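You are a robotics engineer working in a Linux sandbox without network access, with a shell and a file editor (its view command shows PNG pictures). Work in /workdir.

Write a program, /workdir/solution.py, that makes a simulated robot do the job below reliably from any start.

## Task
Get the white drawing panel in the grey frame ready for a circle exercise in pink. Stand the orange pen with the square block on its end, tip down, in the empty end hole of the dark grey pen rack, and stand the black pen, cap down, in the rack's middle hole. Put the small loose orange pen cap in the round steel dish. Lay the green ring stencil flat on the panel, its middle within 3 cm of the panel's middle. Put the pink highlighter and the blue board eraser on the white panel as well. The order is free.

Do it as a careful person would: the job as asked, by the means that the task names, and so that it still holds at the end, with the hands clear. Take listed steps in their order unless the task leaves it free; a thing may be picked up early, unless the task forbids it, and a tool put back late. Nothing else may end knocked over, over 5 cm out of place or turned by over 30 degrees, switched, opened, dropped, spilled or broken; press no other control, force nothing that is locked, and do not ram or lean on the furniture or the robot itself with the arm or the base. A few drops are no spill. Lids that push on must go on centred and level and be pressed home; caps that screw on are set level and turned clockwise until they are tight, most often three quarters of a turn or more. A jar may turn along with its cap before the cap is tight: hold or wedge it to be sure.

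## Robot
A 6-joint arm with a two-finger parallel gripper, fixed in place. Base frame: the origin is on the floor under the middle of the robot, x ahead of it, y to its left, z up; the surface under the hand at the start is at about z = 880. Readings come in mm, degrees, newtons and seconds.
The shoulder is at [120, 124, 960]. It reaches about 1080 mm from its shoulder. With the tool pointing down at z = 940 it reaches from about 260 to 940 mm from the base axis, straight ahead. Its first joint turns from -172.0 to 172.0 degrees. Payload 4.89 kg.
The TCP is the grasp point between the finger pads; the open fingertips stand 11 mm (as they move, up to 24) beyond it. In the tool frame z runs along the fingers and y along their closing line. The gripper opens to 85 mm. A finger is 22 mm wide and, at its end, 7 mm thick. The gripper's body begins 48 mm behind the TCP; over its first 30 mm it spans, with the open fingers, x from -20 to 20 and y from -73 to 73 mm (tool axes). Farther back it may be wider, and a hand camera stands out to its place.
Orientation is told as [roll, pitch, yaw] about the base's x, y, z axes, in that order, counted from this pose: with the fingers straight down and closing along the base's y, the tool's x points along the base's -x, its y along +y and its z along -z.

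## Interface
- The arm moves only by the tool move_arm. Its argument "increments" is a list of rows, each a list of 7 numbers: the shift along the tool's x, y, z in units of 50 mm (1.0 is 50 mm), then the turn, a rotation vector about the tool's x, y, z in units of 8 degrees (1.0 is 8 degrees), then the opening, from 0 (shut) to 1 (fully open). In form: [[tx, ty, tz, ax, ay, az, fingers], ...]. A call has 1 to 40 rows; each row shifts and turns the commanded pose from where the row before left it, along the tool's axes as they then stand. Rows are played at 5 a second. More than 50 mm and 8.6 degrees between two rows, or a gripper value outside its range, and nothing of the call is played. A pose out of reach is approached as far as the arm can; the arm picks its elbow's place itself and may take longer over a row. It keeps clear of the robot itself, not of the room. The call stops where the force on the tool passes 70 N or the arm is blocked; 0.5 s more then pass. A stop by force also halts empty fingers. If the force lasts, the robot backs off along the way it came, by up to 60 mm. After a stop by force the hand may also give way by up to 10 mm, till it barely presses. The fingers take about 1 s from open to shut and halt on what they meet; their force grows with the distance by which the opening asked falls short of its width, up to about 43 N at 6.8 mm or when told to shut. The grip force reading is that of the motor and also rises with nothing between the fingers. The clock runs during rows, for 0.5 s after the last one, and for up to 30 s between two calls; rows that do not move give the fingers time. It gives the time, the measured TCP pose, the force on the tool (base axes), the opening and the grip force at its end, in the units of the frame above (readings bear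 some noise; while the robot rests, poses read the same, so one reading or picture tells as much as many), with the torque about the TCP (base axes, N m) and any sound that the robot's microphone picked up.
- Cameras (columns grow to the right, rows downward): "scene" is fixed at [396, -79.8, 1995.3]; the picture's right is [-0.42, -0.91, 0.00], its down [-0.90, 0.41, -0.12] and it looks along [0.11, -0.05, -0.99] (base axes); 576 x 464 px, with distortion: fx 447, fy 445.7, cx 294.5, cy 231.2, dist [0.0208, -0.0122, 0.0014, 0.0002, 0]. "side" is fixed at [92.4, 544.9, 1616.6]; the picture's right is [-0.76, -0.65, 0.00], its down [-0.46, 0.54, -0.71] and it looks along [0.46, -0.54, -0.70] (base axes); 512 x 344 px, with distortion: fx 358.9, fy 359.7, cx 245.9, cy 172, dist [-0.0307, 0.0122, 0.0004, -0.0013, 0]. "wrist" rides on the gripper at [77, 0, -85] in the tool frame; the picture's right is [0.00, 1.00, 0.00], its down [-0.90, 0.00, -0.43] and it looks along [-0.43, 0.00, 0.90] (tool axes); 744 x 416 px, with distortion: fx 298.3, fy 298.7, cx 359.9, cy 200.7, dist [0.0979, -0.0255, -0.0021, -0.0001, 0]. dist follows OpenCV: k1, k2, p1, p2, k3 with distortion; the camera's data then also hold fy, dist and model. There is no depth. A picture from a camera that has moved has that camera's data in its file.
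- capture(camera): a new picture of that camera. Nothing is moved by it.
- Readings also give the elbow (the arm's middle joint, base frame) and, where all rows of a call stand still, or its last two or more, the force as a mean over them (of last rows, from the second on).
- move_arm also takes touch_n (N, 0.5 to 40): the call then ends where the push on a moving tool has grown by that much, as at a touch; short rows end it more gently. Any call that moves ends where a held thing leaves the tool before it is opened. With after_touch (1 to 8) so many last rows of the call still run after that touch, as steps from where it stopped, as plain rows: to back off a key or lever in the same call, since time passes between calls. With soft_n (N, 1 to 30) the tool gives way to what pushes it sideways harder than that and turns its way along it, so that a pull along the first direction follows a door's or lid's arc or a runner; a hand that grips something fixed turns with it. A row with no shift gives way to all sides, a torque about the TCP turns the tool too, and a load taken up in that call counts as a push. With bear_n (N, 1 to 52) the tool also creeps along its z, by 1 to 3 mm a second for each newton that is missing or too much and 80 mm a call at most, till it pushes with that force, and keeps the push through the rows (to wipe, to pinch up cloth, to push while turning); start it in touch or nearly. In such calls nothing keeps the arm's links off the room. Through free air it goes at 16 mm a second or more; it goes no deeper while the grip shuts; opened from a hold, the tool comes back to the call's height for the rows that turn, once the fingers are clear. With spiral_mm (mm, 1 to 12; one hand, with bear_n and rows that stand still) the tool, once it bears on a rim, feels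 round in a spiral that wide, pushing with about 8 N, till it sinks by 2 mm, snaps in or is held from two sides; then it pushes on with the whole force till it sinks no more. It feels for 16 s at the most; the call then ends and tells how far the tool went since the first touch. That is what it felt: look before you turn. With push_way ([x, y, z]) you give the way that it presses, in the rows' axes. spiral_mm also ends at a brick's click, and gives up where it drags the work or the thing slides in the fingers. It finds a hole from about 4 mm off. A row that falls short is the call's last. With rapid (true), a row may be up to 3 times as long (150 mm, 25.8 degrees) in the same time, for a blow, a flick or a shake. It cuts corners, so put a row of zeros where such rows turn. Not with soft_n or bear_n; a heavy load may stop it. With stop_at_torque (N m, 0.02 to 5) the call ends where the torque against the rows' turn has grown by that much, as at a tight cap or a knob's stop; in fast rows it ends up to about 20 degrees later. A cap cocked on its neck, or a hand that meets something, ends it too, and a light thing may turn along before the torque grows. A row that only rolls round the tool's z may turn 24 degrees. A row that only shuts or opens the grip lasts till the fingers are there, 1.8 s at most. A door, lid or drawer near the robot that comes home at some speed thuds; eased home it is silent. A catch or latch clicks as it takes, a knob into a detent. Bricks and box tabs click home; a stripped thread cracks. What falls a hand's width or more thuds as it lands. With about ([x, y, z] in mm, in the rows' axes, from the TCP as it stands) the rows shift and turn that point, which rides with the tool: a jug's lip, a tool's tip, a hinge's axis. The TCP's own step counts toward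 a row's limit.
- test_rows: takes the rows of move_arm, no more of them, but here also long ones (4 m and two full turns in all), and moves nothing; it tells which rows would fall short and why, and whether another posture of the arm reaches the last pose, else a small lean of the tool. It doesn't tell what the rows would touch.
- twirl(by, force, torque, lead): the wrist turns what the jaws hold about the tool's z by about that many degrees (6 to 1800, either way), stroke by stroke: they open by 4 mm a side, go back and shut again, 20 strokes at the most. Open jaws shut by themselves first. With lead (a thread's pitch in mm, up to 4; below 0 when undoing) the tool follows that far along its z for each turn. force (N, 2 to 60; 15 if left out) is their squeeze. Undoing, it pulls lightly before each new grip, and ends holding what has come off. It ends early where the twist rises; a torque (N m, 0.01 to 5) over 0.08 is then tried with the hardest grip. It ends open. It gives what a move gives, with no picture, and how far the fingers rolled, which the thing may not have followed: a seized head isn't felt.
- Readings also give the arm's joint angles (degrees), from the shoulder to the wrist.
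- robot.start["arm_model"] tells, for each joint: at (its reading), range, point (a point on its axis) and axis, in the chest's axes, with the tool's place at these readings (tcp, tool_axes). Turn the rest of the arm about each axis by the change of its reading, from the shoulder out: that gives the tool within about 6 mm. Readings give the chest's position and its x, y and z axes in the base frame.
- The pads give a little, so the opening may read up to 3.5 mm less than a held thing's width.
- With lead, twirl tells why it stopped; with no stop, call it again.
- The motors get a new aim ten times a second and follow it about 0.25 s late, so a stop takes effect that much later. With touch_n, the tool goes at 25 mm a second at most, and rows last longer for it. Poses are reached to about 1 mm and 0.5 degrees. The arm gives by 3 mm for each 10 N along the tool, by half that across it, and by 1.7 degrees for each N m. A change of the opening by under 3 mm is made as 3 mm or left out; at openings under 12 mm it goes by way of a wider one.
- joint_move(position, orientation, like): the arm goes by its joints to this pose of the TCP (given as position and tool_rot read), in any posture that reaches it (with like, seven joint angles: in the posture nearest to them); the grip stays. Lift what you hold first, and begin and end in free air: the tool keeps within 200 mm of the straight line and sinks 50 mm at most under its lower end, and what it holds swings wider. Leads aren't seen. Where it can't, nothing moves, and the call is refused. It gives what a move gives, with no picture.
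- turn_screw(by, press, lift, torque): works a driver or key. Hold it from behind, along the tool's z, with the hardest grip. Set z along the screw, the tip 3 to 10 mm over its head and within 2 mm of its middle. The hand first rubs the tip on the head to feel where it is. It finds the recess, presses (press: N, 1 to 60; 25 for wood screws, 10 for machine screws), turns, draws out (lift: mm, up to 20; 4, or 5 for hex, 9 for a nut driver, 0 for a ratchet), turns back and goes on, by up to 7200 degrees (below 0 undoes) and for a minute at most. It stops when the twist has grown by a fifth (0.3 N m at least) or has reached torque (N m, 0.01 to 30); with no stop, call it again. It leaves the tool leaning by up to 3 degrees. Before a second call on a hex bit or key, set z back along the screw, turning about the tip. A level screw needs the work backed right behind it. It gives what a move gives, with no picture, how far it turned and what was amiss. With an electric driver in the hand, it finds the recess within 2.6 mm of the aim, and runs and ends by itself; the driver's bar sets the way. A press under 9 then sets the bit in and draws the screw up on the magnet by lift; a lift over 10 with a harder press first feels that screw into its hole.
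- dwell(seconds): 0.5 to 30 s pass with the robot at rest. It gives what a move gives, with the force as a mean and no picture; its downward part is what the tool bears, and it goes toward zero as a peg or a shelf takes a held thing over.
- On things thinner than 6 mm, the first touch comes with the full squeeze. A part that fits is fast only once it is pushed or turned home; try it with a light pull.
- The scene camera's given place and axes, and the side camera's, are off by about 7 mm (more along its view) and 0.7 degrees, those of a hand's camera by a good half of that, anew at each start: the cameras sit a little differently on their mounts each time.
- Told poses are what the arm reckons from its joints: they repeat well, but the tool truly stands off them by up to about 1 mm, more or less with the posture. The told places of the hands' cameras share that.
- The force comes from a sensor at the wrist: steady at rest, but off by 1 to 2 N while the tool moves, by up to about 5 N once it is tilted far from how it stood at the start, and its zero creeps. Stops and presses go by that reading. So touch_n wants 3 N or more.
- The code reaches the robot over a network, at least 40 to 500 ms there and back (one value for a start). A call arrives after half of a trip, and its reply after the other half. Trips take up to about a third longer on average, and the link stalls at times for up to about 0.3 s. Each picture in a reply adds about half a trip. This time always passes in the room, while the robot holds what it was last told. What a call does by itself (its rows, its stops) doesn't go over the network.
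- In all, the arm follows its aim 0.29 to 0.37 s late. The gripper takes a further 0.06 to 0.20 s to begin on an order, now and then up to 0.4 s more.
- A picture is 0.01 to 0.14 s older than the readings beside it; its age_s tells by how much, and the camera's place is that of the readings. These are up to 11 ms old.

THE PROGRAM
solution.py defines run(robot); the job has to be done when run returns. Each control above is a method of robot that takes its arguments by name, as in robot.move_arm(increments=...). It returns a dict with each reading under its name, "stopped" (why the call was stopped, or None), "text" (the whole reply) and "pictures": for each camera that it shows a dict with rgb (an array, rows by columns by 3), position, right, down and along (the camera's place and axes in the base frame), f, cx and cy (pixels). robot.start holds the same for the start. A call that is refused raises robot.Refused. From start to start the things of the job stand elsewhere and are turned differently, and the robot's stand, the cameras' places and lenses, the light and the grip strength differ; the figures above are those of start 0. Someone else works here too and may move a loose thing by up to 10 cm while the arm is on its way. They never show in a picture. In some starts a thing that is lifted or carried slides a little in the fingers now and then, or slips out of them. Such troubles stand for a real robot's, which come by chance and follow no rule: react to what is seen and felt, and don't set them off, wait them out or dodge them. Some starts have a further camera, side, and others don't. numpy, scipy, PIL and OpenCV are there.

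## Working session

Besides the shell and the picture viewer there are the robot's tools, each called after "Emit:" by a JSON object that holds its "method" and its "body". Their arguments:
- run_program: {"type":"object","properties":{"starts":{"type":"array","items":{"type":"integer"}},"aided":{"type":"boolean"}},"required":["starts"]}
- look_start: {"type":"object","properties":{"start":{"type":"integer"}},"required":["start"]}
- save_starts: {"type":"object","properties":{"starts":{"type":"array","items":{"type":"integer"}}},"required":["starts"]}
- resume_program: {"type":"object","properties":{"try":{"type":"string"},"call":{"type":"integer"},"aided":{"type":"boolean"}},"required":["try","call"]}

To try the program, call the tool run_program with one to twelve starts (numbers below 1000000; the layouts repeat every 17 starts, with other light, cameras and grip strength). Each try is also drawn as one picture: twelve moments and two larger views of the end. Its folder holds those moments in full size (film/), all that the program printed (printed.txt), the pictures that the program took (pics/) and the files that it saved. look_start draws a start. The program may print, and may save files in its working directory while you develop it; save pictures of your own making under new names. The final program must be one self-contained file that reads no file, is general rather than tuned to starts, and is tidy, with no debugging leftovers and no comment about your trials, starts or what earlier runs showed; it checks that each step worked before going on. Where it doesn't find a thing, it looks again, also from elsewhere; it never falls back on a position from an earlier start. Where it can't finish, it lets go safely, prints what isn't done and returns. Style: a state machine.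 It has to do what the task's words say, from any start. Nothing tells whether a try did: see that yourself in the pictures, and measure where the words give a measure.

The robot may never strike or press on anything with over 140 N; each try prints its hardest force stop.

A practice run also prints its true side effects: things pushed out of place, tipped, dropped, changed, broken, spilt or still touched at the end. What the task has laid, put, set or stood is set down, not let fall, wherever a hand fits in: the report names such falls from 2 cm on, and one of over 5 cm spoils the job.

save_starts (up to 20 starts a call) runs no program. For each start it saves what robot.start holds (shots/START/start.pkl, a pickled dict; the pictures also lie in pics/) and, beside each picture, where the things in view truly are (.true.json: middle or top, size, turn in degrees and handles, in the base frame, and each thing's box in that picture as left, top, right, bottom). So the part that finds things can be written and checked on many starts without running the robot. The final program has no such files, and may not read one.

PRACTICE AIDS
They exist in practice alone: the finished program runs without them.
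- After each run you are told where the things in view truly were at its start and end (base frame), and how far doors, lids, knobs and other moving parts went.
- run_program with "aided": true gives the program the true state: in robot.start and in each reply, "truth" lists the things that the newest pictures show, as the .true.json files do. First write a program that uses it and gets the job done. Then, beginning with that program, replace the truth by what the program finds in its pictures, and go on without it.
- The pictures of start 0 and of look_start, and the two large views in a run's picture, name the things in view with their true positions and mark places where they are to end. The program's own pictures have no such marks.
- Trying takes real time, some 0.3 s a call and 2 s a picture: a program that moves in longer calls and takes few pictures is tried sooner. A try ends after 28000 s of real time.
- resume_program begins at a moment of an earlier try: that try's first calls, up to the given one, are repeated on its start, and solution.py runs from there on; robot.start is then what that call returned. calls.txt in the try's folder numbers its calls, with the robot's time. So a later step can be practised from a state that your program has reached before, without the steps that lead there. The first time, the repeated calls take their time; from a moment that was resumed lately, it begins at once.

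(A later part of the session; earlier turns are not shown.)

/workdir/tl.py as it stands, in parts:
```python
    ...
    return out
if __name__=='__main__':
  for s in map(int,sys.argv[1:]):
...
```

View /workdir/v/side.png

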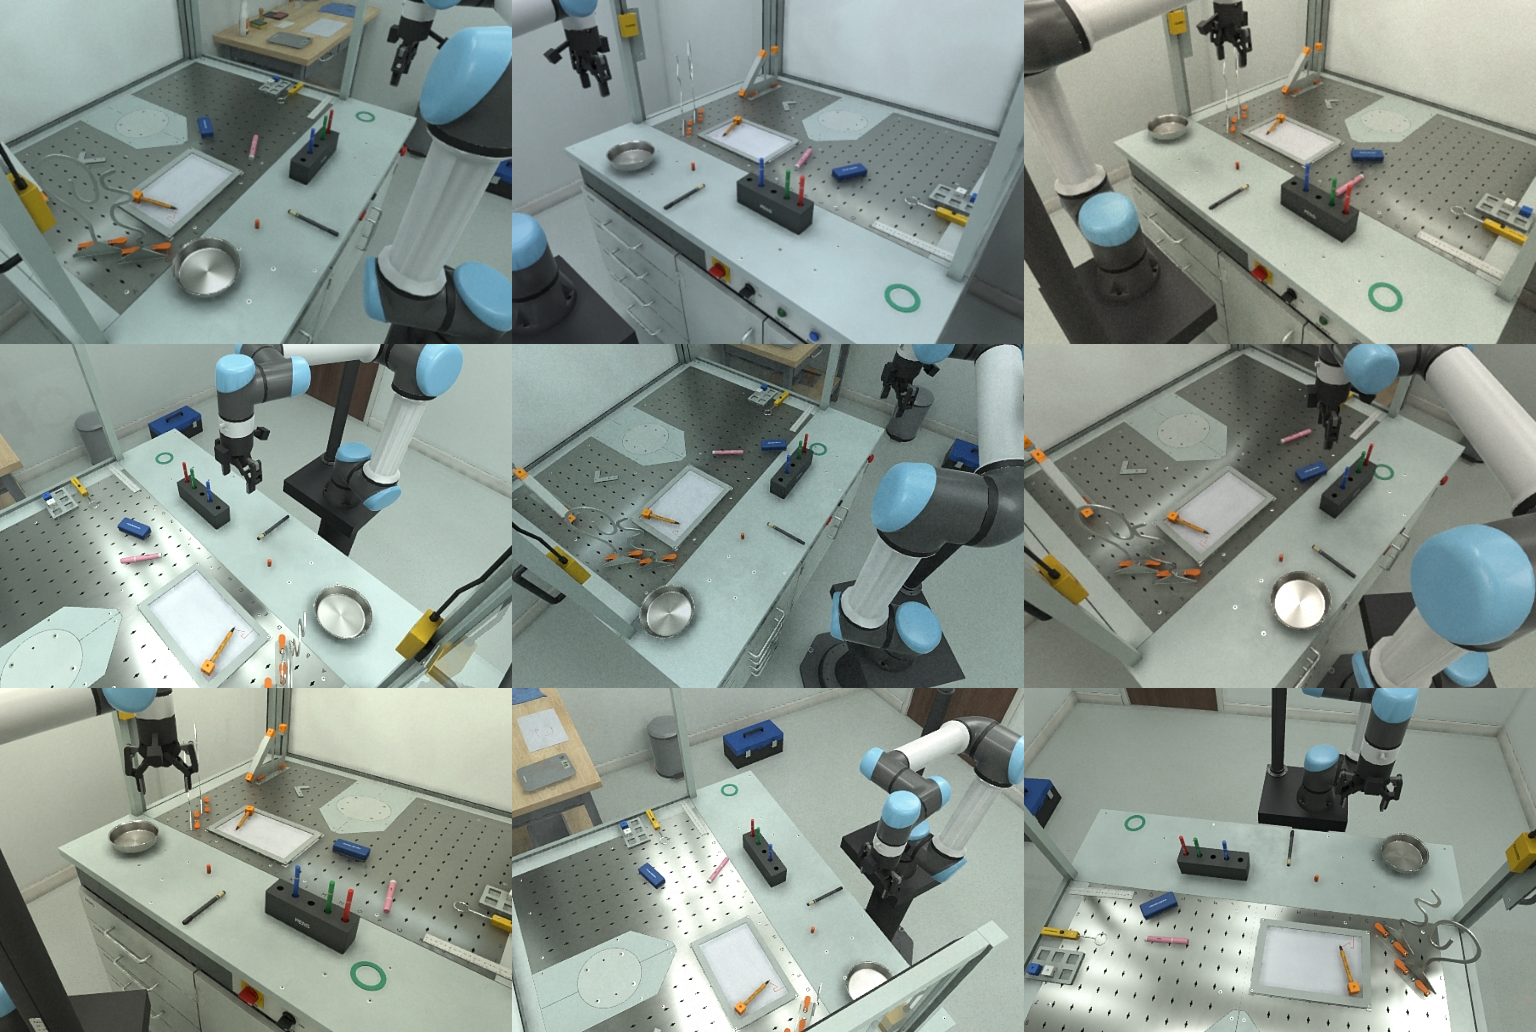

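View /workdir/v/wrist.png

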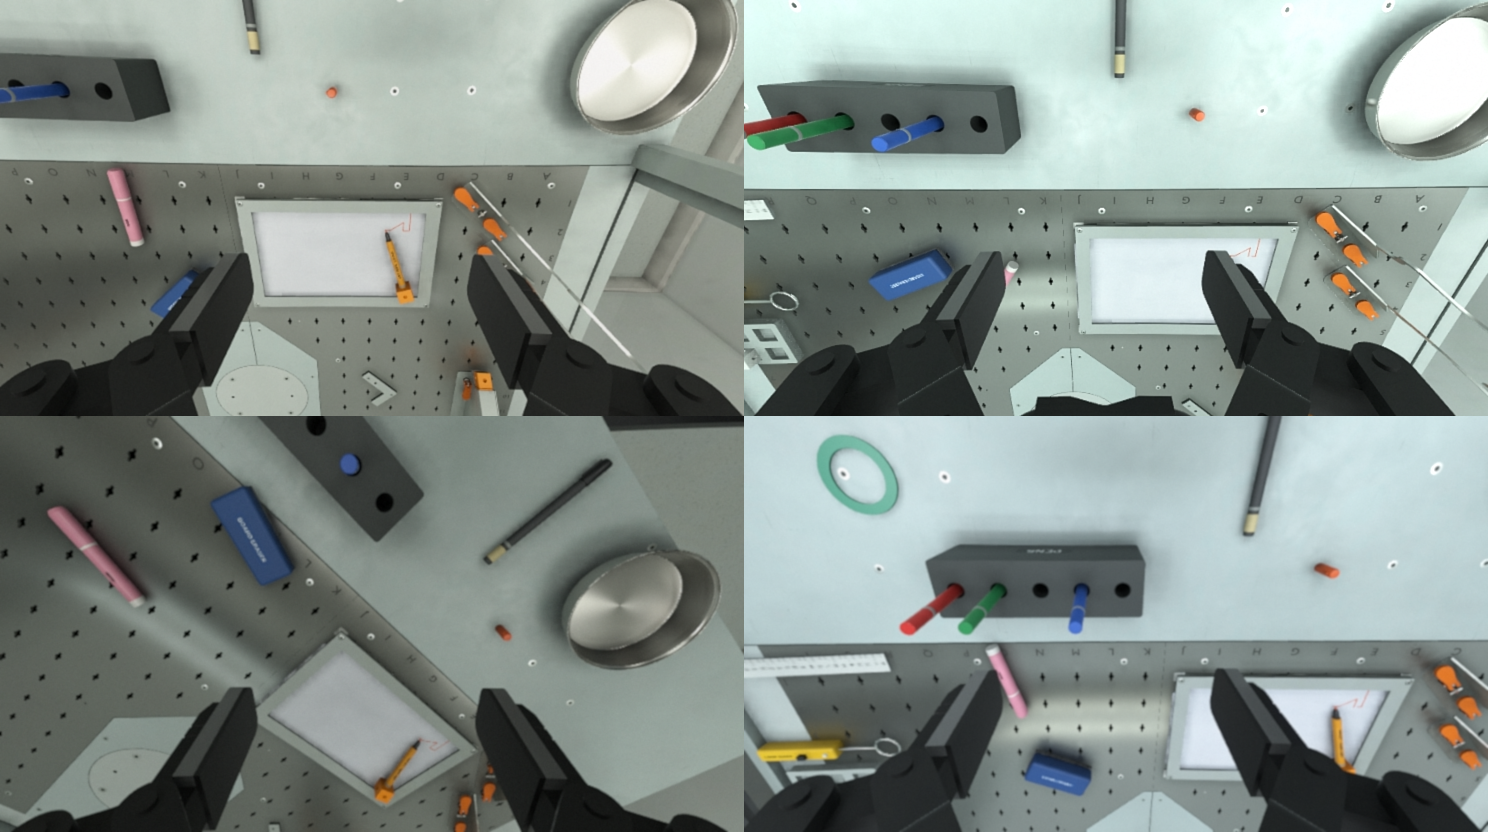

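```bash
cd /workdir; cat > solution.py <<'E'
import numpy as np, cv2, pickle, time
from scipy.spatial.transform import Rotation as Rot
R0=np.diag([-1.,1,-1])
def rot(rpy): return Rot.from_euler('xyz',rpy,degrees=True).as_matrix()@R0
def rows_to(p,R,p1,R1,g,step=45,ang=7.5):
    rv=Rot.from_matrix(R.T@R1).as_rotvec()
    n=max(1,int(np.ceil(max(np.linalg.norm(p1-p)/step,np.degrees(np.linalg.norm(rv))/ang))))
    rows=[]
    for i in range(n):
        Ri=R@Rot.from_rotvec(rv*i/n).as_matrix()
        rows.append([*(Ri.T@(p1-p)/n/50),*(np.degrees(rv)/n/8),g])
    return [[float(x) for x in r] for r in rows]
def run(robot):
    st=robot.start
    print([a for a in dir(robot) if not a.startswith('_')])
    last=[st]
    def go(p,rpy,g=1.0):
        r=last[0]
        t=time.time()
        rows=rows_to(np.array(r['position']),rot(r['tool_rot']),np.array(p,float),rot(rpy),g)
        r=robot.move_arm(increments=rows); last[0]=r
        print('go',p,rpy,len(rows),'->',r['time'],r['position'],r['tool_rot'],r['stopped'],list(r['pictures']),round(time.time()-t,2))
        return r
    def cap(c='wrist'):
        t=time.time()
        r=robot.capture(camera=c); print('cap',list(r.keys()),r['text'],round(time.time()-t,2)); return r
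    r=go([530,-77,1150],[0,0,0]); print(r['text']); print(list(r.keys()))
    cap()
    r=robot.move_arm(increments=[[0,0,0,0,0,0,1]]); print(r['text'])
    r=robot.test_rows(increments=[[-10,0,0,0,0,0,1]]); print(r)
    go([440,-22,1000],[0,0,0]); cap()
    go([440,-22,960],[0,25,0],0.5); cap()
    go([540,69,1000],[0,0,0]); go([540,69,960],[0,0,0]); cap()
    go([540,69,1100],[0,0,0]); go([800,150,1100],[0,0,0]); go([810,160,980],[0,0,0]); cap()
    go([800,75,1100],[0,0,0]); cap()
    go([540,-210,1100],[0,25,0]); cap()
    go([420,-478,1100],[0,0,0]); go([420,-478,950],[0,0,0]); cap()
    go([420,-478,1100],[0,0,0],0); cap()
    r=robot.joint_move(position=[530,-100,1200],orientation=[0,0,90]); print(r['text'])
    cap('scene'); cap('side')
E
```

```text
(no output)
```

Emit:
{"method": "run_program", "body": {"starts": [0]}}

```text
start 0: the program ran to its end; ended at 32 s after 27 calls; force stops 0; side effects: none; picture: runs/002_start0/film.png
truly, at the start (base frame, mm): pen middle [809.0, 167.0, 894.0], turned 107.0 degrees; pen rack first hole top [540.0, -166.0, 886.0], turned -90.0 degrees; worn pen middle [432.0, -22.0, 886.0], turned -90.0 degrees; pen cap middle [540.0, 69.0, 893.0], turned -90.0 degrees; steel parts dish middle [440.0, 237.0, 901.0], turned -44.0 degrees; circle stencil middle [397.0, -478.0, 881.0], turned 43.0 degrees; white drawing panel top [798.0, 74.0, 885.0], turned -90.0 degrees; highlighter middle [857.0, -358.0, 888.0], turned 56.0 degrees; board eraser middle [674.0, -170.0, 894.0], turned 165.0 degrees; pen middle [540.0, -208.0, 961.0], turned -86.0 degrees; pen middle [540.0, -292.0, 961.0], turned -88.0 degrees; pen rack middle [540.0, -250.0, 914.0], turned -90.0 degrees; pen middle [540.0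, -334.0, 961.0], turned -93.0 degrees; pen cap middle [369.0, -23.0, 885.0], turned -90.0 degrees; white drawing panel middle [798.0, 67.0, 884.0], turned -90.0 degrees; drawing frame middle [800.0, 75.0, 883.0], turned -90.0 degrees
truly, at the end (base frame, mm): pen middle [809.0, 167.0, 894.0], turned 107.0 degrees; pen rack first hole top [540.0, -166.0, 886.0], turned -90.0 degrees; worn pen middle [432.0, -22.0, 886.0], turned -90.0 degrees; pen cap middle [540.0, 69.0, 893.0], turned -90.0 degrees; steel parts dish middle [440.0, 237.0, 901.0], turned -44.0 degrees; circle stencil middle [397.0, -478.0, 881.0], turned 43.0 degrees; white drawing panel top [798.0, 74.0, 885.0], turned -90.0 degrees; highlighter middle [857.0, -358.0, 888.0], turned 56.0 degrees; board eraser middle [674.0, -170.0, 894.0], turned 165.0 degrees; pen middle [540.0, -208.0, 961.0], turned -86.0 degrees; pen middle [540.0, -292.0, 961.0], turned -88.0 degrees; pen rack middle [540.0, -250.0, 914.0], turned -90.0 degrees; pen middle [540.0, -334.0, 961.0], turned -93.0 degrees; pen cap middle [369.0, -23.0, 885.0], turned -90.0 degrees; white drawing panel middle [798.0, 67.0, 884.0], turned -90.0 degrees
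truly, parts that move: main switch turns from 0 (shut) to 90 (open) degrees: 90 at the start, 90 to 90 on the way, 90 at the end; light knob turns from 0 (shut) to 90 (open) degrees: 90 at the start, 90 to 90 on the way, 90 at the end; wavy front clamp lever turns from 0 (shut) to 90 (open) degrees: -0 at the start, -0 to -0 on the way, -0 at the end; spiral front clamp lever turns from 0 (shut) to 90 (open) degrees: -0 at the start, -0 to -0 on the way, -0 at the end; wavy rear clamp lever turns from 0 (shut) to 90 (open) degrees: -0 at the start, -0 to -0 on the way, -0 at the end; emergency stop slides from 0 (shut) to 8 (open) mm: 0 at the start, 0 to 0 on the way, 0 at the end
00.0, -150.0]
chest position: [0.0, 0.0, 960.1]
chest axes: [[1.0, 0.0, 0.0], [0.0, 1.0, 0.0], [0.0, 0.0, 1.0]]
{'stopped': None, 'text': 'would fall short: row 1 (row 1: joint 3 at its end (1 is at the shoulder); short by 168.0 mm and 0.0 degrees; no clear posture reaches the last pose from here)', 'would fall short': 'row 1 (row 1: joint 3 at its end (1 is at the shoulder); short by 168.0 mm and 0.0 degrees; no clear posture reaches the last pose from here)', 'pictures': {}}
go [440, -22, 1000] [0, 0, 0] 5 -> 5.1 [440.1, -22.9, 999.8] [0.0, -0.1, 0.0] None [] 1.8
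cap ['stopped', 'text', 'taken', 'pictures'] taken 2.22
go [440, -22, 960] [0, 25, 0] 4 -> 7.2 [440.0, -21.9, 959.6] [0.0, 25.2, 0.0] None [] 1.61
cap ['stopped', 'text', 'taken', 'pictures'] taken 1.75
go [540, 69, 1000] [0, 0, 0] 4 -> 9.4 [539.6, 69.9, 1000.7] [0.0, 0.2, 0.0] None [] 1.59
go [540, 69, 960] [0, 0, 0] 1 -> 10.5 [539.9, 68.3, 960.3] [-0.1, -0.4, 0.0] None [] 1.05
cap ['stopped', 'text', 'taken', 'pictures'] taken 1.97
go [540, 69, 1100] [0, 0, 0] 4 -> 12.6 [540.2, 68.0, 1099.8] [0.1, -0.3, 0.0] None [] 1.59
go [800, 150, 1100] [0, 0, 0] 7 -> 14.9 [800.1, 150.9, 1098.0] [-0.1, 0.1, -0.1] None [] 1.74
go [810, 160, 980] [0, 0, 0] 3 -> 16.4 [809.2, 160.6, 980.3] [0.0, 0.4, -0.1] None [] 1.27
cap ['stopped', 'text', 'taken', 'pictures'] taken 2.17
go [800, 75, 1100] [0, 0, 0] 4 -> 18.6 [800.5, 73.8, 1099.5] [0.1, 0.0, 0.0] None [] 1.67
cap ['stopped', 'text', 'taken', 'pictures'] taken 1.8
go [540, -210, 1100] [0, 25, 0] 9 -> 21.8 [540.8, -210.4, 1099.3] [0.1, 24.8, 0.1] None [] 2.39
cap ['stopped', 'text', 'taken', 'pictures'] taken 2.19
go [420, -478, 1100] [0, 0, 0] 7 -> 24.6 [420.3, -478.2, 1100.9] [0.1, 0.1, 0.1] None [] 2.19
go [420, -478, 950] [0, 0, 0] 4 -> 26.2 [421.0, -478.0, 950.0] [0.0, 0.1, 0.1] None [] 1.66
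cap ['stopped', 'text', 'taken', 'pictures'] taken 1.68
go [420, -478, 1100] [0, 0, 0] 4 -> 28.4 [419.0, -477.7, 1099.6] [-0.1, -0.4, 0.1] None [] 1.8
cap ['stopped', 'text', 'taken', 'pictures'] taken 2.23
time: 31.1
position: [529.8, -99.5, 1200.2]
tool_rot: [-0.1, -0.1, 89.9]
contact_force: [0.4, 0.1, 0.5]
moment: [-0.02, 0.04, -0.02]
opening: 0.0
grasp_force: 33.3
joint angles: [-28.2, -3.6, 0.0, 85.1, 81.5, 89.9, -118.1]
elbow: [40.1, 18.9, 1383.9]
chest position: [0.0, 0.1, 960.1]
chest axes: [[1.0, 0.0001, 0.0], [-0.0001, 1.0, 0.0], [0.0, 0.0, 1.0]]
cap ['stopped', 'text', 'taken', 'pictures'] taken 1.78
cap ['stopped', 'text', 'taken', 'pictures'] taken 1.51
```

```bash
cd /workdir; ls runs/002_start0 runs/002_start0/pics; head -50 runs/002_start0/printed.txt | cut -c1-400; cat runs/002_start0/calls.txt | head -8 | cut -c1-200; cat > mont.py <<'E'
import cv2, numpy as np, sys
def mont(files,out,cols=2,scale=1.0):
    ims=[cv2.imread(f) if isinstance(f,str) else f for f in files]
    h=max(i.shape[0] for i in ims); w=max(i.shape[1] for i in ims)
    o=[]
    for f,i in zip(files,ims):
        c=np.zeros((h,w,3),np.uint8); c[:i.shape[0],:i.shape[1]]=i
        if scale!=1: c=cv2.resize(c,None,fx=scale,fy=scale,interpolation=cv2.INTER_AREA if scale<1 else cv2.INTER_CUBIC)
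        if isinstance(f,str): cv2.putText(c,f.split('/')[-1][:-4],(3,12),0,0.45,(0,255,255),1)
        o.append(c)
    while len(o)%cols: o.append(np.zeros_like(o[0]))
    cv2.imwrite(out,np.vstack([np.hstack(o[i:i+cols]) for i in range(0,len(o),cols)]))
if __name__=='__main__':
    mont(sys.argv[4:],sys.argv[1],int(sys.argv[2]),float(sys.argv[3]))
E
python3 mont.py v/a.png 2 1 $(ls runs/002_start0/pics/*wrist.png | tail -8)
```

```text
runs/002_start0:
calls.txt
film
film.png
pics
printed.txt
solution.py

runs/002_start0/pics:
000_scene.json
000_scene.png
000_side.json
000_side.png
000_wrist.json
000_wrist.png
002_wrist.json
002_wrist.png
007_wrist.json
007_wrist.png
009_wrist.json
009_wrist.png
013_wrist.json
013_wrist.png
018_wrist.json
018_wrist.png
020_wrist.json
020_wrist.png
023_wrist.json
023_wrist.png
026_wrist.json
026_wrist.png
029_wrist.json
029_wrist.png
031_scene.json
031_scene.png
032_side.json
032_side.png
['Refused', 'start']
go [530, -77, 1150] [0, 0, 0] 2 -> 1.4 [530.3, -76.6, 1150.3] [0.0, 0.0, 0.0] None [] 1.39
time: 1.4
position: [530.3, -76.6, 1150.3]
tool_rot: [0.0, 0.0, 0.0]
contact_force: [0.3, -0.2, 0.8]
moment: [0.05, 0.05, 0.01]
opening: 85.3
grasp_force: 0.0
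joint angles: [-25.6, -4.7, 0.0, 93.4, 88.7, 90.0, -25.6]
elbow: [32.0, 21.1, 1384.1]
joints allow a turn about the tool's z of: [200.0, -150.0]
chest position: [0.0, 0.0, 960.1]
chest axes: [[1.0, 0.0, 0.0], [0.0, 1.0, 0.0], [0.0, 0.0, 1.0]]
['stopped', 'text', 'time', 'position', 'tool_rot', 'contact_force', 'moment', 'opening', 'grasp_force', 'joint angles', 'elbow', "joints allow a turn about the tool's z of", 'chest position', 'chest axes', 'pictures']
cap ['stopped', 'text', 'taken', 'pictures'] taken 1.91
time: 2.9
position: [530.5, -76.7, 1149.8]
tool_rot: [0.0, 0.0, 0.0]
contact_force: [0.0, -0.5, 0.4]
mean force: [0.04, -0.4, 0.48]
moment: [0.07, 0.0, -0.01]
opening: 85.3
grasp_force: 0.1
joint angles: [-25.6, -4.7, 0.0, 93.5, 88.8, 90.0, -25.6]
elbow: [32.0, 21.1, 1384.1]
joints allow a turn about the tool's z of: [200.0, -150.0]
chest position: [0.0, 0.0, 960.1]
chest axes: [[1.0, 0.0, 0.0], [0.0, 1.0, 0.0], [0.0, 0.0, 1.0]]
{'stopped': None, 'text': 'would fall short: row 1 (row 1: joint 3 at its end (1 is at the shoulder); short by 168.0 mm and 0.0 degrees; no clear posture reaches the last pose from here)', 'would fall short': 'row 1 (row 1: joint 3 at its end (1 is at the shoulder); short by 168.0 mm and 0.0 degrees; no clear posture reaches the last pose from here)', 'pictures': {}}
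go [440, -22, 1000] [0, 0, 0] 5 -> 5.1 [440.1, -22.9, 999.8] [0.0, -0.1, 0.0] None [] 1.8
cap ['stopped', 'text', 'taken', 'pictures'] taken 2.22
go [440, -22, 960] [0, 25, 0] 4 -> 7.2 [440.0, -21.9, 959.6] [0.0, 25.2, 0.0] None [] 1.61
cap ['stopped', 'text', 'taken', 'pictures'] taken 1.75
go [540, 69, 1000] [0, 0, 0] 4 -> 9.4 [539.6, 69.9, 1000.7] [0.0, 0.2, 0.0] None [] 1.59
go [540, 69, 960] [0, 0, 0] 1 -> 10.5 [539.9, 68.3, 960.3] [-0.1, -0.4, 0.0] None [] 1.05
cap ['stopped', 'text', 'taken', 'pictures'] taken 1.97
go [540, 69, 1100] [0, 0, 0] 4 -> 12.6 [540.2, 68.0, 1099.8] [0.1, -0.3, 0.0] None [] 1.59
go [800, 150, 1100] [0, 0, 0] 7 -> 14.9 [800.1, 150.9, 1098.0] [-0.1, 0.1, -0.1] None [] 1.74
go [810, 160, 980] [0, 0, 0] 3 -> 16.4 [809.2, 160.6, 980.3] [0.0, 0.4, -0.1] None [] 1.27
cap ['stopped', 'text', 'taken', 'pictures'] taken 2.17
go [800, 75, 1100] [0, 0, 0] 4 -> 18.6 [800.5, 73.8, 1099.5] [0.1, 0.0, 0.0] None [] 1.67
cap ['stopped', 'text', 'taken', 'pictures'] taken 1.8
go [540, -210, 1100] [0, 25, 0] 9 -> 21.8 [540.8, -210.4, 1099.3] [0.1, 24.8, 0.1] None [] 2.39
cap ['stopped', 'text', 'taken', 'pictures'] taken 2.19
go [420, -478, 1100] [0, 0, 0] 7 -> 24.6 [420.3, -478.2, 1100.9] [0.1, 0.1, 0.1] None [] 2.19
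go [420, -478, 950] [0, 0, 0] 4 -> 26.2 [421.0, -478.0, 950.0] [0.0, 0.1, 0.1] None [] 1.66
cap ['stopped', 'text', 'taken', 'pictures'] taken 1.68
go [420, -478, 1100] [0, 0, 0] 4 -> 28.4 [419.0, -477.7, 1099.6] [-0.1, -0.4, 0.1] None [] 1.8
cap ['stopped', 'text', 'taken', 'pictures'] taken 2.23
1 1.4 s move_arm
2 1.6 s capture
3 2.9 s move_arm
4 3.2 s test_rows
5 5.1 s move_arm
6 5.3 s capture
7 7.2 s move_arm
8 7.5 s capture
```

View /workdir/v/a.png

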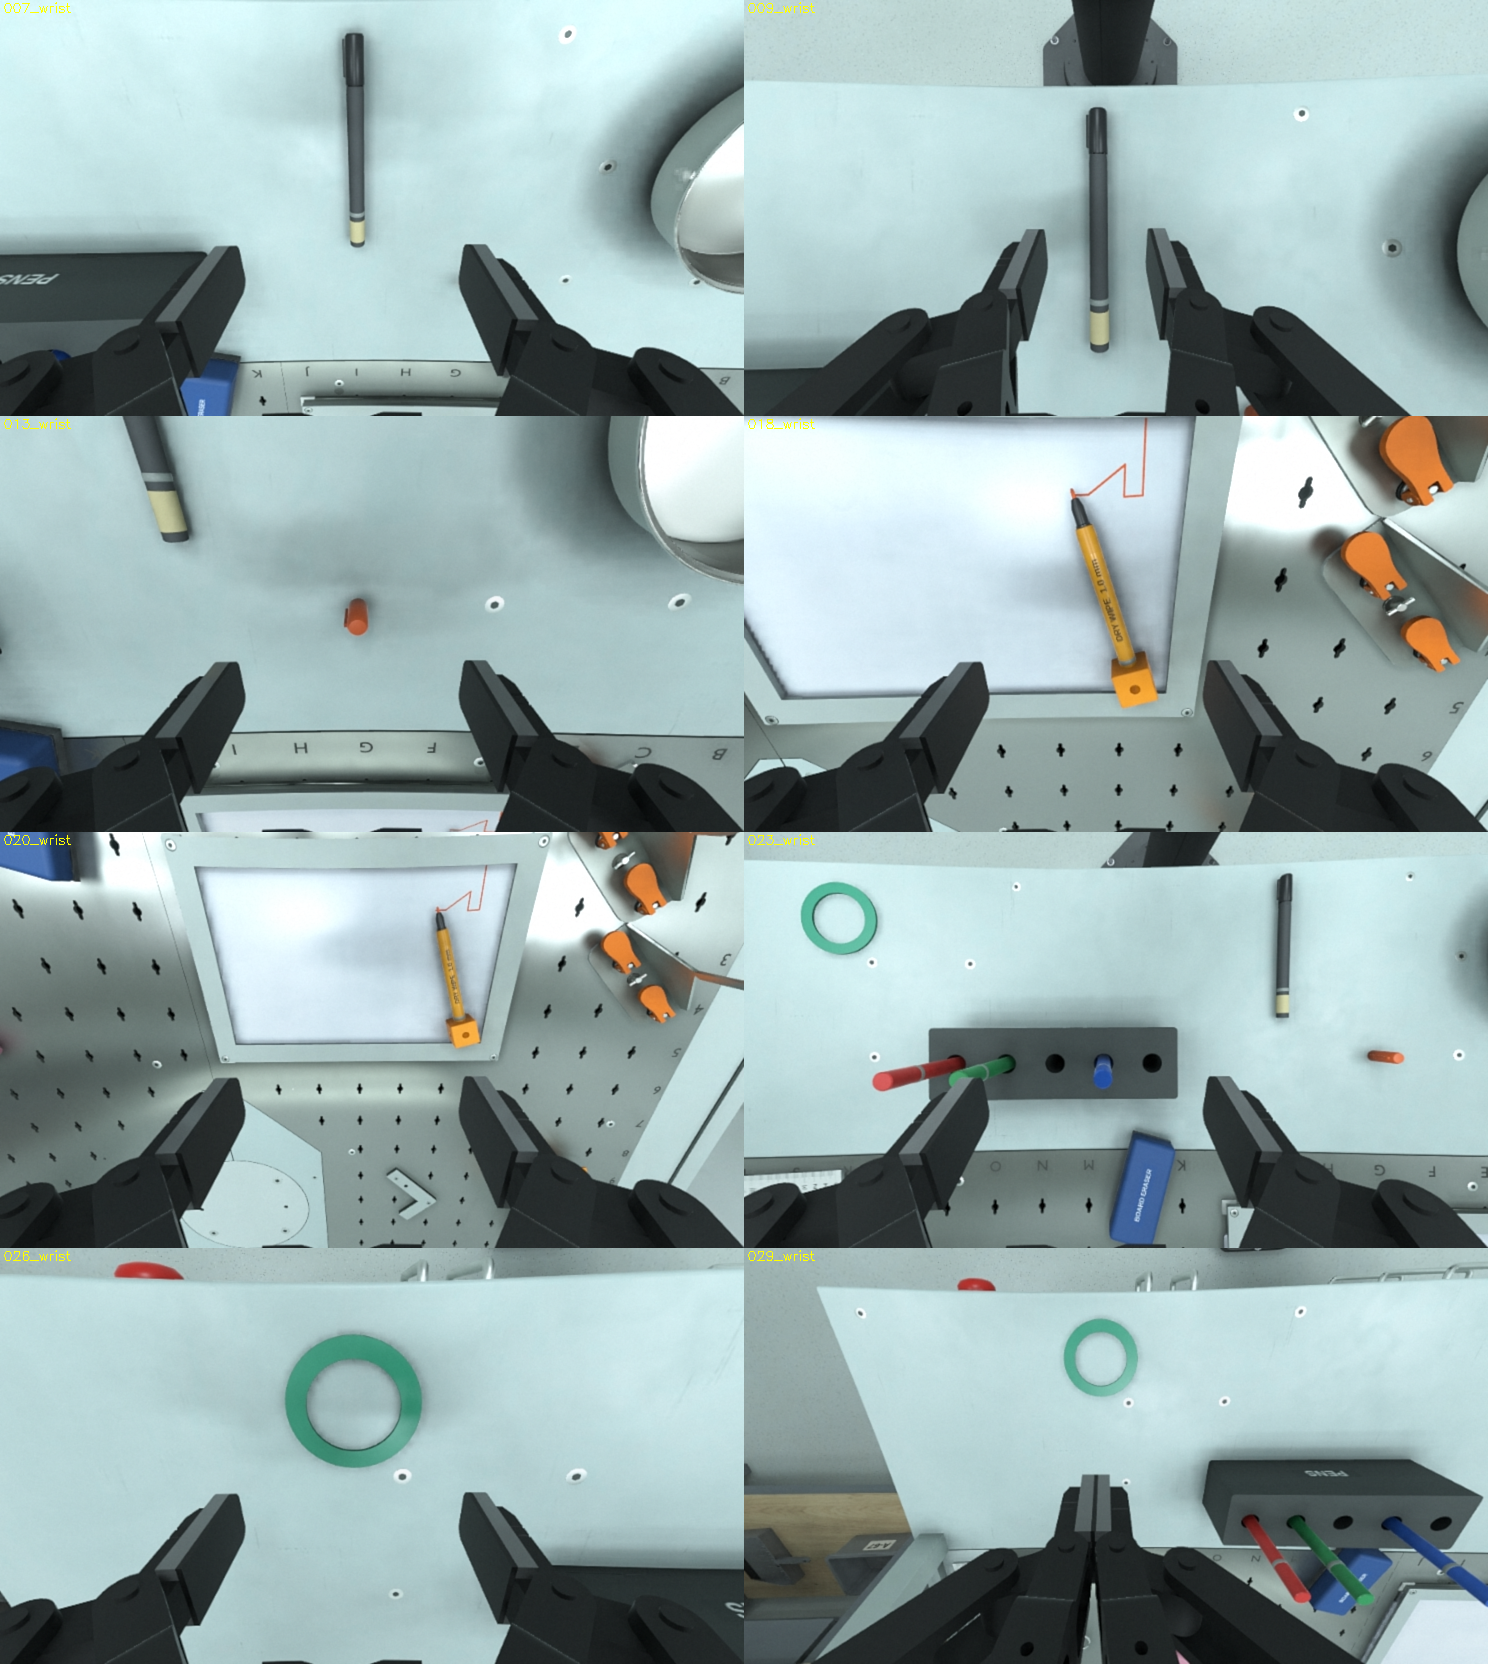

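```bash
cd /workdir; cat > exlib.py <<'E'
import numpy as np, cv2, pickle, time
from scipy.spatial.transform import Rotation as Rot
R0=np.diag([-1.,1,-1])
def rot(rpy): return Rot.from_euler('xyz',rpy,degrees=True).as_matrix()@R0
def rows_to(p,R,p1,R1,g,step=45,ang=7.5):
    rv=Rot.from_matrix(R.T@R1).as_rotvec()
    n=max(1,int(np.ceil(max(np.linalg.norm(p1-p)/step,np.degrees(np.linalg.norm(rv))/ang))))
    rows=[]
    for i in range(n):
        Ri=R@Rot.from_rotvec(rv*i/n).as_matrix()
        rows.append([*(Ri.T@(p1-p)/n/50),*(np.degrees(rv)/n/8),g])
    return [[float(x) for x in r] for r in rows]
class A:
    def __init__(s,robot):
        s.r=robot; s.last=robot.start; s.sync(); s.g=1.0
    def sync(s):
        s.p=np.array(s.last['position']); s.R=rot(s.last['tool_rot'])
    def show(s,tag):
        r=s.last
        print(tag,'|',r['time'],r['position'],r['tool_rot'],'F',r['contact_force'],r.get('mean force',''),'o',r['opening'],r['grasp_force'],r['stopped'] or '')
    def go(s,p,rpy=None,g=None,still=2,step=45,**k):
        if g is not None: s.g=g/85
        R=s.R if rpy is None else rot(rpy); p=np.array(p,float)
        rows=rows_to(s.p,s.R,p,R,s.g,step)+[[0]*6+[s.g]]*still
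        s.last=s.r.move_arm(increments=rows,**k); s.p,s.R=p,R
        s.show(f'go {p.round(1)} {rpy}')
        if s.last['stopped']: s.sync()
        return s.last
    def grip(s,g):
        s.g=g/85; s.last=s.r.move_arm(increments=[[0]*6+[s.g]]*3); s.show(f'grip {g}')
    def cap(s,c='wrist',names=()):
        r=s.r.capture(camera=c)
        for t in r.get('truth',[]):
            if t['name'] in names: print('   T',t['name'],t.get('centre'),t.get('yaw'),t.get('tilt'))
        return r
E
cat exlib.py > solution.py; cat >> solution.py <<'E'
def run(robot):
    a=A(robot)
    a.go([450,-20,1100],[0,0,0]); a.go([450,130,1100],[0,20,30]); a.go([450,-20,1100],[0,0,0]);a.go([450,130,1100],[0,20,30],still=0); a.go([450,-20,1100],[0,0,0],still=0)
    a.go([450,70,1100],[0,0,0]); a.go([450,70,930],[0,0,0])
    for g in (85,72,60,44,30,20,10,0):
        a.grip(g); a.go([450,70,912]); a.go([450,70,880],still=0,step=3,touch_n=4)
        a.last=robot.dwell(seconds=0.6); a.show('dwell')
        a.go([450,70,915]); 
    a.go([450,70,1100],g=26); a.go([397,-478+30.5,1100]); a.go([397,-478+30.5,915]); a.cap()
    a.go([397,-478+30.5,880],still=0,step=2,touch_n=4)
    a.last=robot.dwell(seconds=0.6); a.show('dwell'); a.sync()
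    a.go(a.p+[0,0,1.5]); a.grip(0); a.cap(names=['circle stencil']); a.go(a.p+[0,0,30],step=10); a.cap(names=['circle stencil'])
    a.go([397,-478,1100]); a.go([798,44,1100]); a.go([798,104,930]); a.cap(names=['circle stencil'])
    a.go([798,104,890],still=0,step=2,touch_n=4); a.grip(26); a.go(a.p+[0,0,60]); a.cap(names=['circle stencil'])
E
```

```text
(no output)
```

Emit:
{"method": "run_program", "body": {"starts": [0], "aided": true}}

```text
start 0: the program ran to its end; ended at 115 s after 66 calls; force stops 0; side effects: none; picture: runs/003_start0/film.png
truly, at the start (base frame, mm): pen middle [809.0, 167.0, 894.0], turned 107.0 degrees; pen rack first hole top [540.0, -166.0, 886.0], turned -90.0 degrees; worn pen middle [432.0, -22.0, 886.0], turned -90.0 degrees; pen cap middle [540.0, 69.0, 893.0], turned -90.0 degrees; steel parts dish middle [440.0, 237.0, 901.0], turned -44.0 degrees; circle stencil middle [397.0, -478.0, 881.0], turned 43.0 degrees; white drawing panel top [798.0, 74.0, 885.0], turned -90.0 degrees; highlighter middle [857.0, -358.0, 888.0], turned 56.0 degrees; board eraser middle [674.0, -170.0, 894.0], turned 165.0 degrees; pen middle [540.0, -208.0, 961.0], turned -86.0 degrees; pen middle [540.0, -292.0, 961.0], turned -88.0 degrees; pen rack middle [540.0, -250.0, 914.0], turned -90.0 degrees; pen middle [540.0, -334.0, 961.0], turned -93.0 degrees; pen cap middle [369.0, -23.0, 885.0], turned -90.0 degrees; white drawing panel middle [798.0, 67.0, 884.0], turned -90.0 degrees; drawing frame middle [800.0, 75.0, 883.0], turned -90.0 degrees
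truly, at the end (base frame, mm): pen middle [809.0, 167.0, 894.0], turned 107.0 degrees; pen rack first hole top [540.0, -166.0, 886.0], turned -90.0 degrees; worn pen middle [432.0, -22.0, 886.0], turned -90.0 degrees; pen cap middle [540.0, 69.0, 893.0], turned -90.0 degrees; steel parts dish middle [440.0, 237.0, 901.0], turned -44.0 degrees; circle stencil middle [395.0, -477.0, 881.0], turned 42.0 degrees; white drawing panel top [798.0, 74.0, 885.0], turned -90.0 degrees; highlighter middle [857.0, -358.0, 888.0], turned 56.0 degrees; board eraser middle [674.0, -170.0, 894.0], turned 165.0 degrees; drawing frame middle [800.0, 75.0, 883.0], turned -90.0 degrees; white drawing panel middle [798.0, 68.0, 884.0], turned -90.0 degrees; wavy front clamp lever middle [691.0, 265.0, 894.0], turned to -0.0 degrees (shut 0.0, open 90.0); wavy contour stand middle [719.0, 296.0, 1019.0], turned -135.0 degrees; spiral front clamp lever middle [791.0, 315.0, 894.0], turned to -0.0 degrees (shut 0.0, open 90.0); wavy rear clamp lever middle [741.0, 315.0, 894.0], turned to -0.0 degrees (shut 0.0, open 90.0); spiral contour stand middle [819.0, 346.0, 1029.0], turned -135.0 degrees
truly, parts that move: main switch turns from 0 (shut) to 90 (open) degrees: 90 at the start, 90 to 90 on the way, 90 at the end; wavy front clamp lever turns from 0 (shut) to 90 (open) degrees: -0 at the start, -0 to -0 on the way, -0 at the end; wavy rear clamp lever turns from 0 (shut) to 90 (open) degrees: -0 at the start, -0 to -0 on the way, -0 at the end; pen drawer slides from 0 (shut) to 400 (open) mm: 0 at the start, 0 to 0 on the way, 0 at the end; light knob turns from 0 (shut) to 90 (open) degrees: 90 at the start, 90 to 90 on the way, 90 at the end; emergency stop slides from 0 (shut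) to 8 (open) mm: 0 at the start, 0 to 0 on the way, 0 at the end; spiral front clamp lever turns from 0 (shut) to 90 (open) degrees: -0 at the start, -0 to -0 on the way, -0 at the end
 row's line, as far along as the tool got
dwell | 78.2 [449.7, 69.9, 904.1] [0.0, -0.1, 0.2] F [0.1, -0.4, 0.9] [0.04, -0.35, 1.01] o 0.0 30.8 
go [450.  70. 915.] None | 79.7 [449.8, 69.8, 915.1] [0.0, -0.1, 0.2] F [0.4, -0.3, -0.3] [0.17, -0.23, 0.04] o 0.0 31.5 
go [ 450.   70. 1100.] None | 82.0 [450.2, 70.6, 1100.1] [-0.1, -0.1, 0.2] F [0.5, -0.3, 0.5] [-0.21, -0.01, 0.98] o 26.1 0.1 
go [ 397.  -447.5 1100. ] None | 85.7 [395.0, -447.4, 1100.5] [-0.1, -0.1, 0.2] F [0.5, 0.3, 0.3] [0.26, -0.55, 0.5] o 26.1 0.1 
go [ 397.  -447.5  915. ] None | 88.0 [394.7, -447.4, 915.1] [-0.1, -0.1, 0.2] F [-0.1, -0.1, -0.1] [0.2, -0.35, -0.31] o 26.1 0.2 
go [ 397.  -447.5  880. ] None | 90.9 [394.8, -447.7, 904.2] [0.0, 0.0, 0.2] F [0.2, 0.4, 0.8]  o 26.1 0.1 stopped in row 8: the force on the tool changed by as much as was asked; the commanded pose now lies on the row's line, as far along as the tool got
dwell | 92.3 [394.8, -447.7, 904.2] [-0.1, -0.1, 0.2] F [0.1, 0.1, 0.5] [0.13, 0.16, 0.63] o 26.1 0.1 
go [ 394.8 -447.7  905.7] None | 93.8 [394.6, -447.6, 905.0] [-0.1, -0.1, 0.2] F [0.1, -0.3, 0.2] [0.05, -0.15, 0.14] o 26.1 0.0 
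grip 0 | 96.1 [394.8, -447.4, 906.6] [-0.1, -0.1, 0.2] F [0.3, 0.1, 3.6] [0.2, 0.14, 2.78] o 0.0 33.1 
   T circle stencil [395.0, -477.0, 881.0] 42.0 0
go [ 394.8 -447.7  935.7] None | 97.7 [394.6, -447.4, 928.4] [-0.1, -0.1, 0.2] F [0.7, 0.8, 0.3]  o 0.0 34.6 stopped in row 3: the held thing left the tool; the commanded pose is now the measured one
   T circle stencil [395.0, -477.0, 881.0] 42.0 0
go [ 397. -478. 1100.] None | 100.2 [397.3, -477.7, 1100.0] [-0.1, -0.1, 0.2] F [0.3, 0.0, 0.1] [0.11, 0.4, 0.86] o 0.0 34.2 
go [ 798.   44. 1100.] None | 104.5 [798.9, 44.2, 1099.4] [0.0, -0.1, 0.2] F [0.4, -0.3, 0.2] [0.57, 0.38, 0.62] o 0.0 34.4 
go [798. 104. 930.] None | 106.8 [799.2, 104.2, 929.7] [0.0, -0.1, 0.2] F [0.3, 0.0, 0.4] [0.58, 0.11, -0.02] o 0.0 34.3 
   T circle stencil [395.0, -477.0, 881.0] 42.0 0
go [798. 104. 890.] None | 110.5 [799.1, 104.0, 909.0] [0.0, -0.1, 0.2] F [0.4, 0.1, 0.9]  o 0.0 33.1 stopped in row 12: the force on the tool changed by as much as was asked; the commanded pose now lies on the row's line, as far along as the tool got
grip 26 | 112.4 [799.1, 103.9, 909.0] [0.0, -0.1, 0.2] F [0.2, 0.2, 0.3] [0.29, 0.04, 0.54] o 26.1 0.1 
go [799.1 104.  969. ] None | 114.1 [798.8, 103.9, 969.0] [0.0, -0.1, 0.2] F [0.7, 0.0, 0.5] [0.02, -0.08, 0.89] o 26.1 0.2 
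   T circle stencil [395.0, -477.0, 881.0] 42.0 0
```

```bash
cd /workdir; d=$(ls -d runs/* | tail -1); cat $d/printed.txt | cut -c1-230 | grep -v '^go \[450.  70. 91'; python3 mont.py v/a.png 3 0.7 $(ls $d/pics/*wrist.png | tail -5)
```

```text
go [ 450.  -20. 1100.] [0, 0, 0] | 2.1 [450.0, -19.4, 1100.4] [0.0, 0.0, 0.0] F [0.3, -0.3, 0.6] [0.06, -0.25, 0.02] o 85.3 0.0 
go [ 450.  130. 1100.] [0, 20, 30] | 4.5 [449.9, 130.3, 1100.4] [-0.2, 20.1, 29.8] F [0.6, -0.4, 0.2] [0.45, 0.04, 0.16] o 85.3 0.0 
go [ 450.  -20. 1100.] [0, 0, 0] | 6.8 [450.0, -19.8, 1100.1] [0.1, -0.1, 0.0] F [-0.1, 0.4, 0.4] [0.11, -0.15, 0.33] o 85.3 0.0 
go [ 450.  130. 1100.] [0, 20, 30] | 8.7 [449.9, 130.5, 1100.2] [-0.1, 20.1, 30.2] F [0.8, -0.2, 0.3]  o 85.3 0.0 
go [ 450.  -20. 1100.] [0, 0, 0] | 10.6 [449.7, -20.2, 1100.8] [-0.1, 0.0, 0.2] F [-0.3, 0.1, 0.3]  o 85.3 0.1 
go [ 450.   70. 1100.] [0, 0, 0] | 12.3 [449.8, 69.8, 1100.0] [-0.1, -0.1, 0.2] F [0.1, -0.2, 0.3] [0.18, 0.76, 0.62] o 85.3 0.1 
go [450.  70. 930.] [0, 0, 0] | 14.4 [449.5, 70.2, 930.3] [0.0, 0.0, 0.2] F [0.3, -0.3, 0.3] [0.88, -0.25, 0.01] o 85.3 0.2 
grip 85 | 15.9 [449.6, 70.2, 930.3] [0.0, -0.1, 0.2] F [0.3, -0.3, 0.6] [0.39, -0.29, 0.59] o 85.3 0.1 
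go [450.  70. 880.] None | 20.1 [449.9, 69.9, 891.1] [0.0, 0.0, 0.2] F [0.3, 0.2, 1.8]  o 85.3 0.1 stopped in row 9: the force on the tool changed by as much as was asked; the commanded pose now lies on the row's line, as far alon
dwell | 21.5 [449.9, 69.9, 891.1] [0.0, -0.1, 0.2] F [0.0, 0.0, 1.5] [0.15, 0.03, 1.35] o 85.3 0.5 
grip 72 | 24.9 [450.1, 69.9, 914.9] [0.0, -0.1, 0.2] F [0.2, -0.2, 0.0] [-0.01, -0.2, -0.07] o 72.5 0.0 
go [450.  70. 880.] None | 28.7 [450.3, 69.9, 895.7] [0.0, -0.1, 0.2] F [-0.3, 0.4, 1.5]  o 72.5 0.2 stopped in row 8: the force on the tool changed by as much as was asked; the commanded pose now lies on the row's line, as far al
dwell | 30.1 [450.2, 69.9, 895.7] [0.0, -0.1, 0.2] F [0.2, 0.2, 0.6] [0.06, 0.38, 0.73] o 72.5 0.1 
grip 60 | 33.5 [450.2, 69.9, 914.6] [0.0, -0.1, 0.2] F [0.3, 0.1, 0.0] [0.24, 0.01, -0.04] o 60.3 0.0 
go [450.  70. 880.] None | 37.2 [450.1, 69.8, 899.1] [0.0, -0.1, 0.2] F [0.1, -0.4, 1.1]  o 60.3 0.2 stopped in row 7: the force on the tool changed by as much as was asked; the commanded pose now lies on the row's line, as far al
dwell | 38.6 [450.1, 69.8, 899.1] [0.0, -0.1, 0.2] F [0.3, -0.2, 0.6] [0.27, -0.4, 0.58] o 60.3 0.0 
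grip 44 | 42.0 [449.8, 70.0, 914.9] [0.0, -0.1, 0.2] F [-0.4, -0.2, -0.1] [-0.23, -0.03, -0.09] o 44.4 0.2 
go [450.  70. 880.] None | 45.4 [449.8, 69.9, 902.0] [0.0, 0.0, 0.2] F [0.2, 0.0, 1.3]  o 44.4 0.0 stopped in row 6: the force on the tool changed by as much as was asked; the commanded pose now lies on the row's line, as far alon
dwell | 46.8 [449.8, 69.9, 902.0] [0.0, -0.1, 0.2] F [-0.3, -0.1, 1.0] [-0.14, -0.13, 1.16] o 44.4 0.1 
grip 30 | 50.0 [450.3, 70.8, 914.6] [0.0, -0.1, 0.2] F [0.4, -0.3, 0.1] [0.13, -0.22, 0.07] o 30.4 0.1 
go [450.  70. 880.] None | 53.3 [450.1, 70.9, 903.7] [0.0, 0.0, 0.2] F [0.3, 0.2, 1.4]  o 30.4 0.1 stopped in row 5: the force on the tool changed by as much as was asked; the commanded pose now lies on the row's line, as far alon
dwell | 54.7 [450.1, 70.9, 903.7] [0.0, -0.1, 0.2] F [0.0, 0.0, 1.2] [0.07, 0.11, 1.04] o 30.4 0.2 
grip 20 | 57.9 [449.8, 70.1, 915.2] [0.0, -0.1, 0.2] F [-0.1, 0.0, 0.2] [0.04, -0.01, 0.34] o 20.3 0.0 
go [450.  70. 880.] None | 61.1 [449.6, 70.0, 904.4] [0.0, -0.1, 0.2] F [0.4, 0.2, 1.3]  o 20.3 0.1 stopped in row 5: the force on the tool changed by as much as was asked; the commanded pose now lies on the row's line, as far alo
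dwell | 62.5 [449.6, 70.1, 904.4] [0.0, -0.1, 0.2] F [0.3, 0.3, 0.8] [0.24, 0.24, 0.87] o 20.3 0.1 
grip 10 | 65.7 [450.7, 69.4, 915.0] [0.0, -0.1, 0.2] F [0.4, 0.4, 0.2] [0.42, 0.56, 0.23] o 10.4 0.1 
go [450.  70. 880.] None | 69.0 [450.7, 69.7, 904.6] [0.0, -0.1, 0.2] F [0.1, 0.4, 1.6]  o 10.4 0.0 stopped in row 5: the force on the tool changed by as much as was asked; the commanded pose now lies on the row's line, as far alo
dwell | 70.4 [450.7, 69.7, 904.6] [0.0, -0.1, 0.2] F [0.1, 0.4, 0.6] [0.19, 0.33, 0.8] o 10.4 0.1 
grip 0 | 73.6 [449.5, 69.8, 915.0] [0.0, -0.1, 0.2] F [0.7, -0.3, 0.4] [0.36, -0.29, 0.55] o 0.0 31.5 
go [450.  70. 880.] None | 76.8 [449.8, 69.9, 904.1] [0.0, -0.1, 0.2] F [0.4, -0.3, 1.6]  o 0.0 31.2 stopped in row 5: the force on the tool changed by as much as was asked; the commanded pose now lies on the row's line, as far al
dwell | 78.2 [449.7, 69.9, 904.1] [0.0, -0.1, 0.2] F [0.1, -0.4, 0.9] [0.04, -0.35, 1.01] o 0.0 30.8 
go [ 450.   70. 1100.] None | 82.0 [450.2, 70.6, 1100.1] [-0.1, -0.1, 0.2] F [0.5, -0.3, 0.5] [-0.21, -0.01, 0.98] o 26.1 0.1 
go [ 397.  -447.5 1100. ] None | 85.7 [395.0, -447.4, 1100.5] [-0.1, -0.1, 0.2] F [0.5, 0.3, 0.3] [0.26, -0.55, 0.5] o 26.1 0.1 
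go [ 397.  -447.5  915. ] None | 88.0 [394.7, -447.4, 915.1] [-0.1, -0.1, 0.2] F [-0.1, -0.1, -0.1] [0.2, -0.35, -0.31] o 26.1 0.2 
go [ 397.  -447.5  880. ] None | 90.9 [394.8, -447.7, 904.2] [0.0, 0.0, 0.2] F [0.2, 0.4, 0.8]  o 26.1 0.1 stopped in row 8: the force on the tool changed by as much as was asked; the commanded pose now lies on the row's line, as 
dwell | 92.3 [394.8, -447.7, 904.2] [-0.1, -0.1, 0.2] F [0.1, 0.1, 0.5] [0.13, 0.16, 0.63] o 26.1 0.1 
go [ 394.8 -447.7  905.7] None | 93.8 [394.6, -447.6, 905.0] [-0.1, -0.1, 0.2] F [0.1, -0.3, 0.2] [0.05, -0.15, 0.14] o 26.1 0.0 
grip 0 | 96.1 [394.8, -447.4, 906.6] [-0.1, -0.1, 0.2] F [0.3, 0.1, 3.6] [0.2, 0.14, 2.78] o 0.0 33.1 
   T circle stencil [395.0, -477.0, 881.0] 42.0 0
go [ 394.8 -447.7  935.7] None | 97.7 [394.6, -447.4, 928.4] [-0.1, -0.1, 0.2] F [0.7, 0.8, 0.3]  o 0.0 34.6 stopped in row 3: the held thing left the tool; the commanded pose is now the measured one
   T circle stencil [395.0, -477.0, 881.0] 42.0 0
go [ 397. -478. 1100.] None | 100.2 [397.3, -477.7, 1100.0] [-0.1, -0.1, 0.2] F [0.3, 0.0, 0.1] [0.11, 0.4, 0.86] o 0.0 34.2 
go [ 798.   44. 1100.] None | 104.5 [798.9, 44.2, 1099.4] [0.0, -0.1, 0.2] F [0.4, -0.3, 0.2] [0.57, 0.38, 0.62] o 0.0 34.4 
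go [798. 104. 930.] None | 106.8 [799.2, 104.2, 929.7] [0.0, -0.1, 0.2] F [0.3, 0.0, 0.4] [0.58, 0.11, -0.02] o 0.0 34.3 
   T circle stencil [395.0, -477.0, 881.0] 42.0 0
go [798. 104. 890.] None | 110.5 [799.1, 104.0, 909.0] [0.0, -0.1, 0.2] F [0.4, 0.1, 0.9]  o 0.0 33.1 stopped in row 12: the force on the tool changed by as much as was asked; the commanded pose now lies on the row's line, as far 
grip 26 | 112.4 [799.1, 103.9, 909.0] [0.0, -0.1, 0.2] F [0.2, 0.2, 0.3] [0.29, 0.04, 0.54] o 26.1 0.1 
go [799.1 104.  969. ] None | 114.1 [798.8, 103.9, 969.0] [0.0, -0.1, 0.2] F [0.7, 0.0, 0.5] [0.02, -0.08, 0.89] o 26.1 0.2 
   T circle stencil [395.0, -477.0, 881.0] 42.0 0
```

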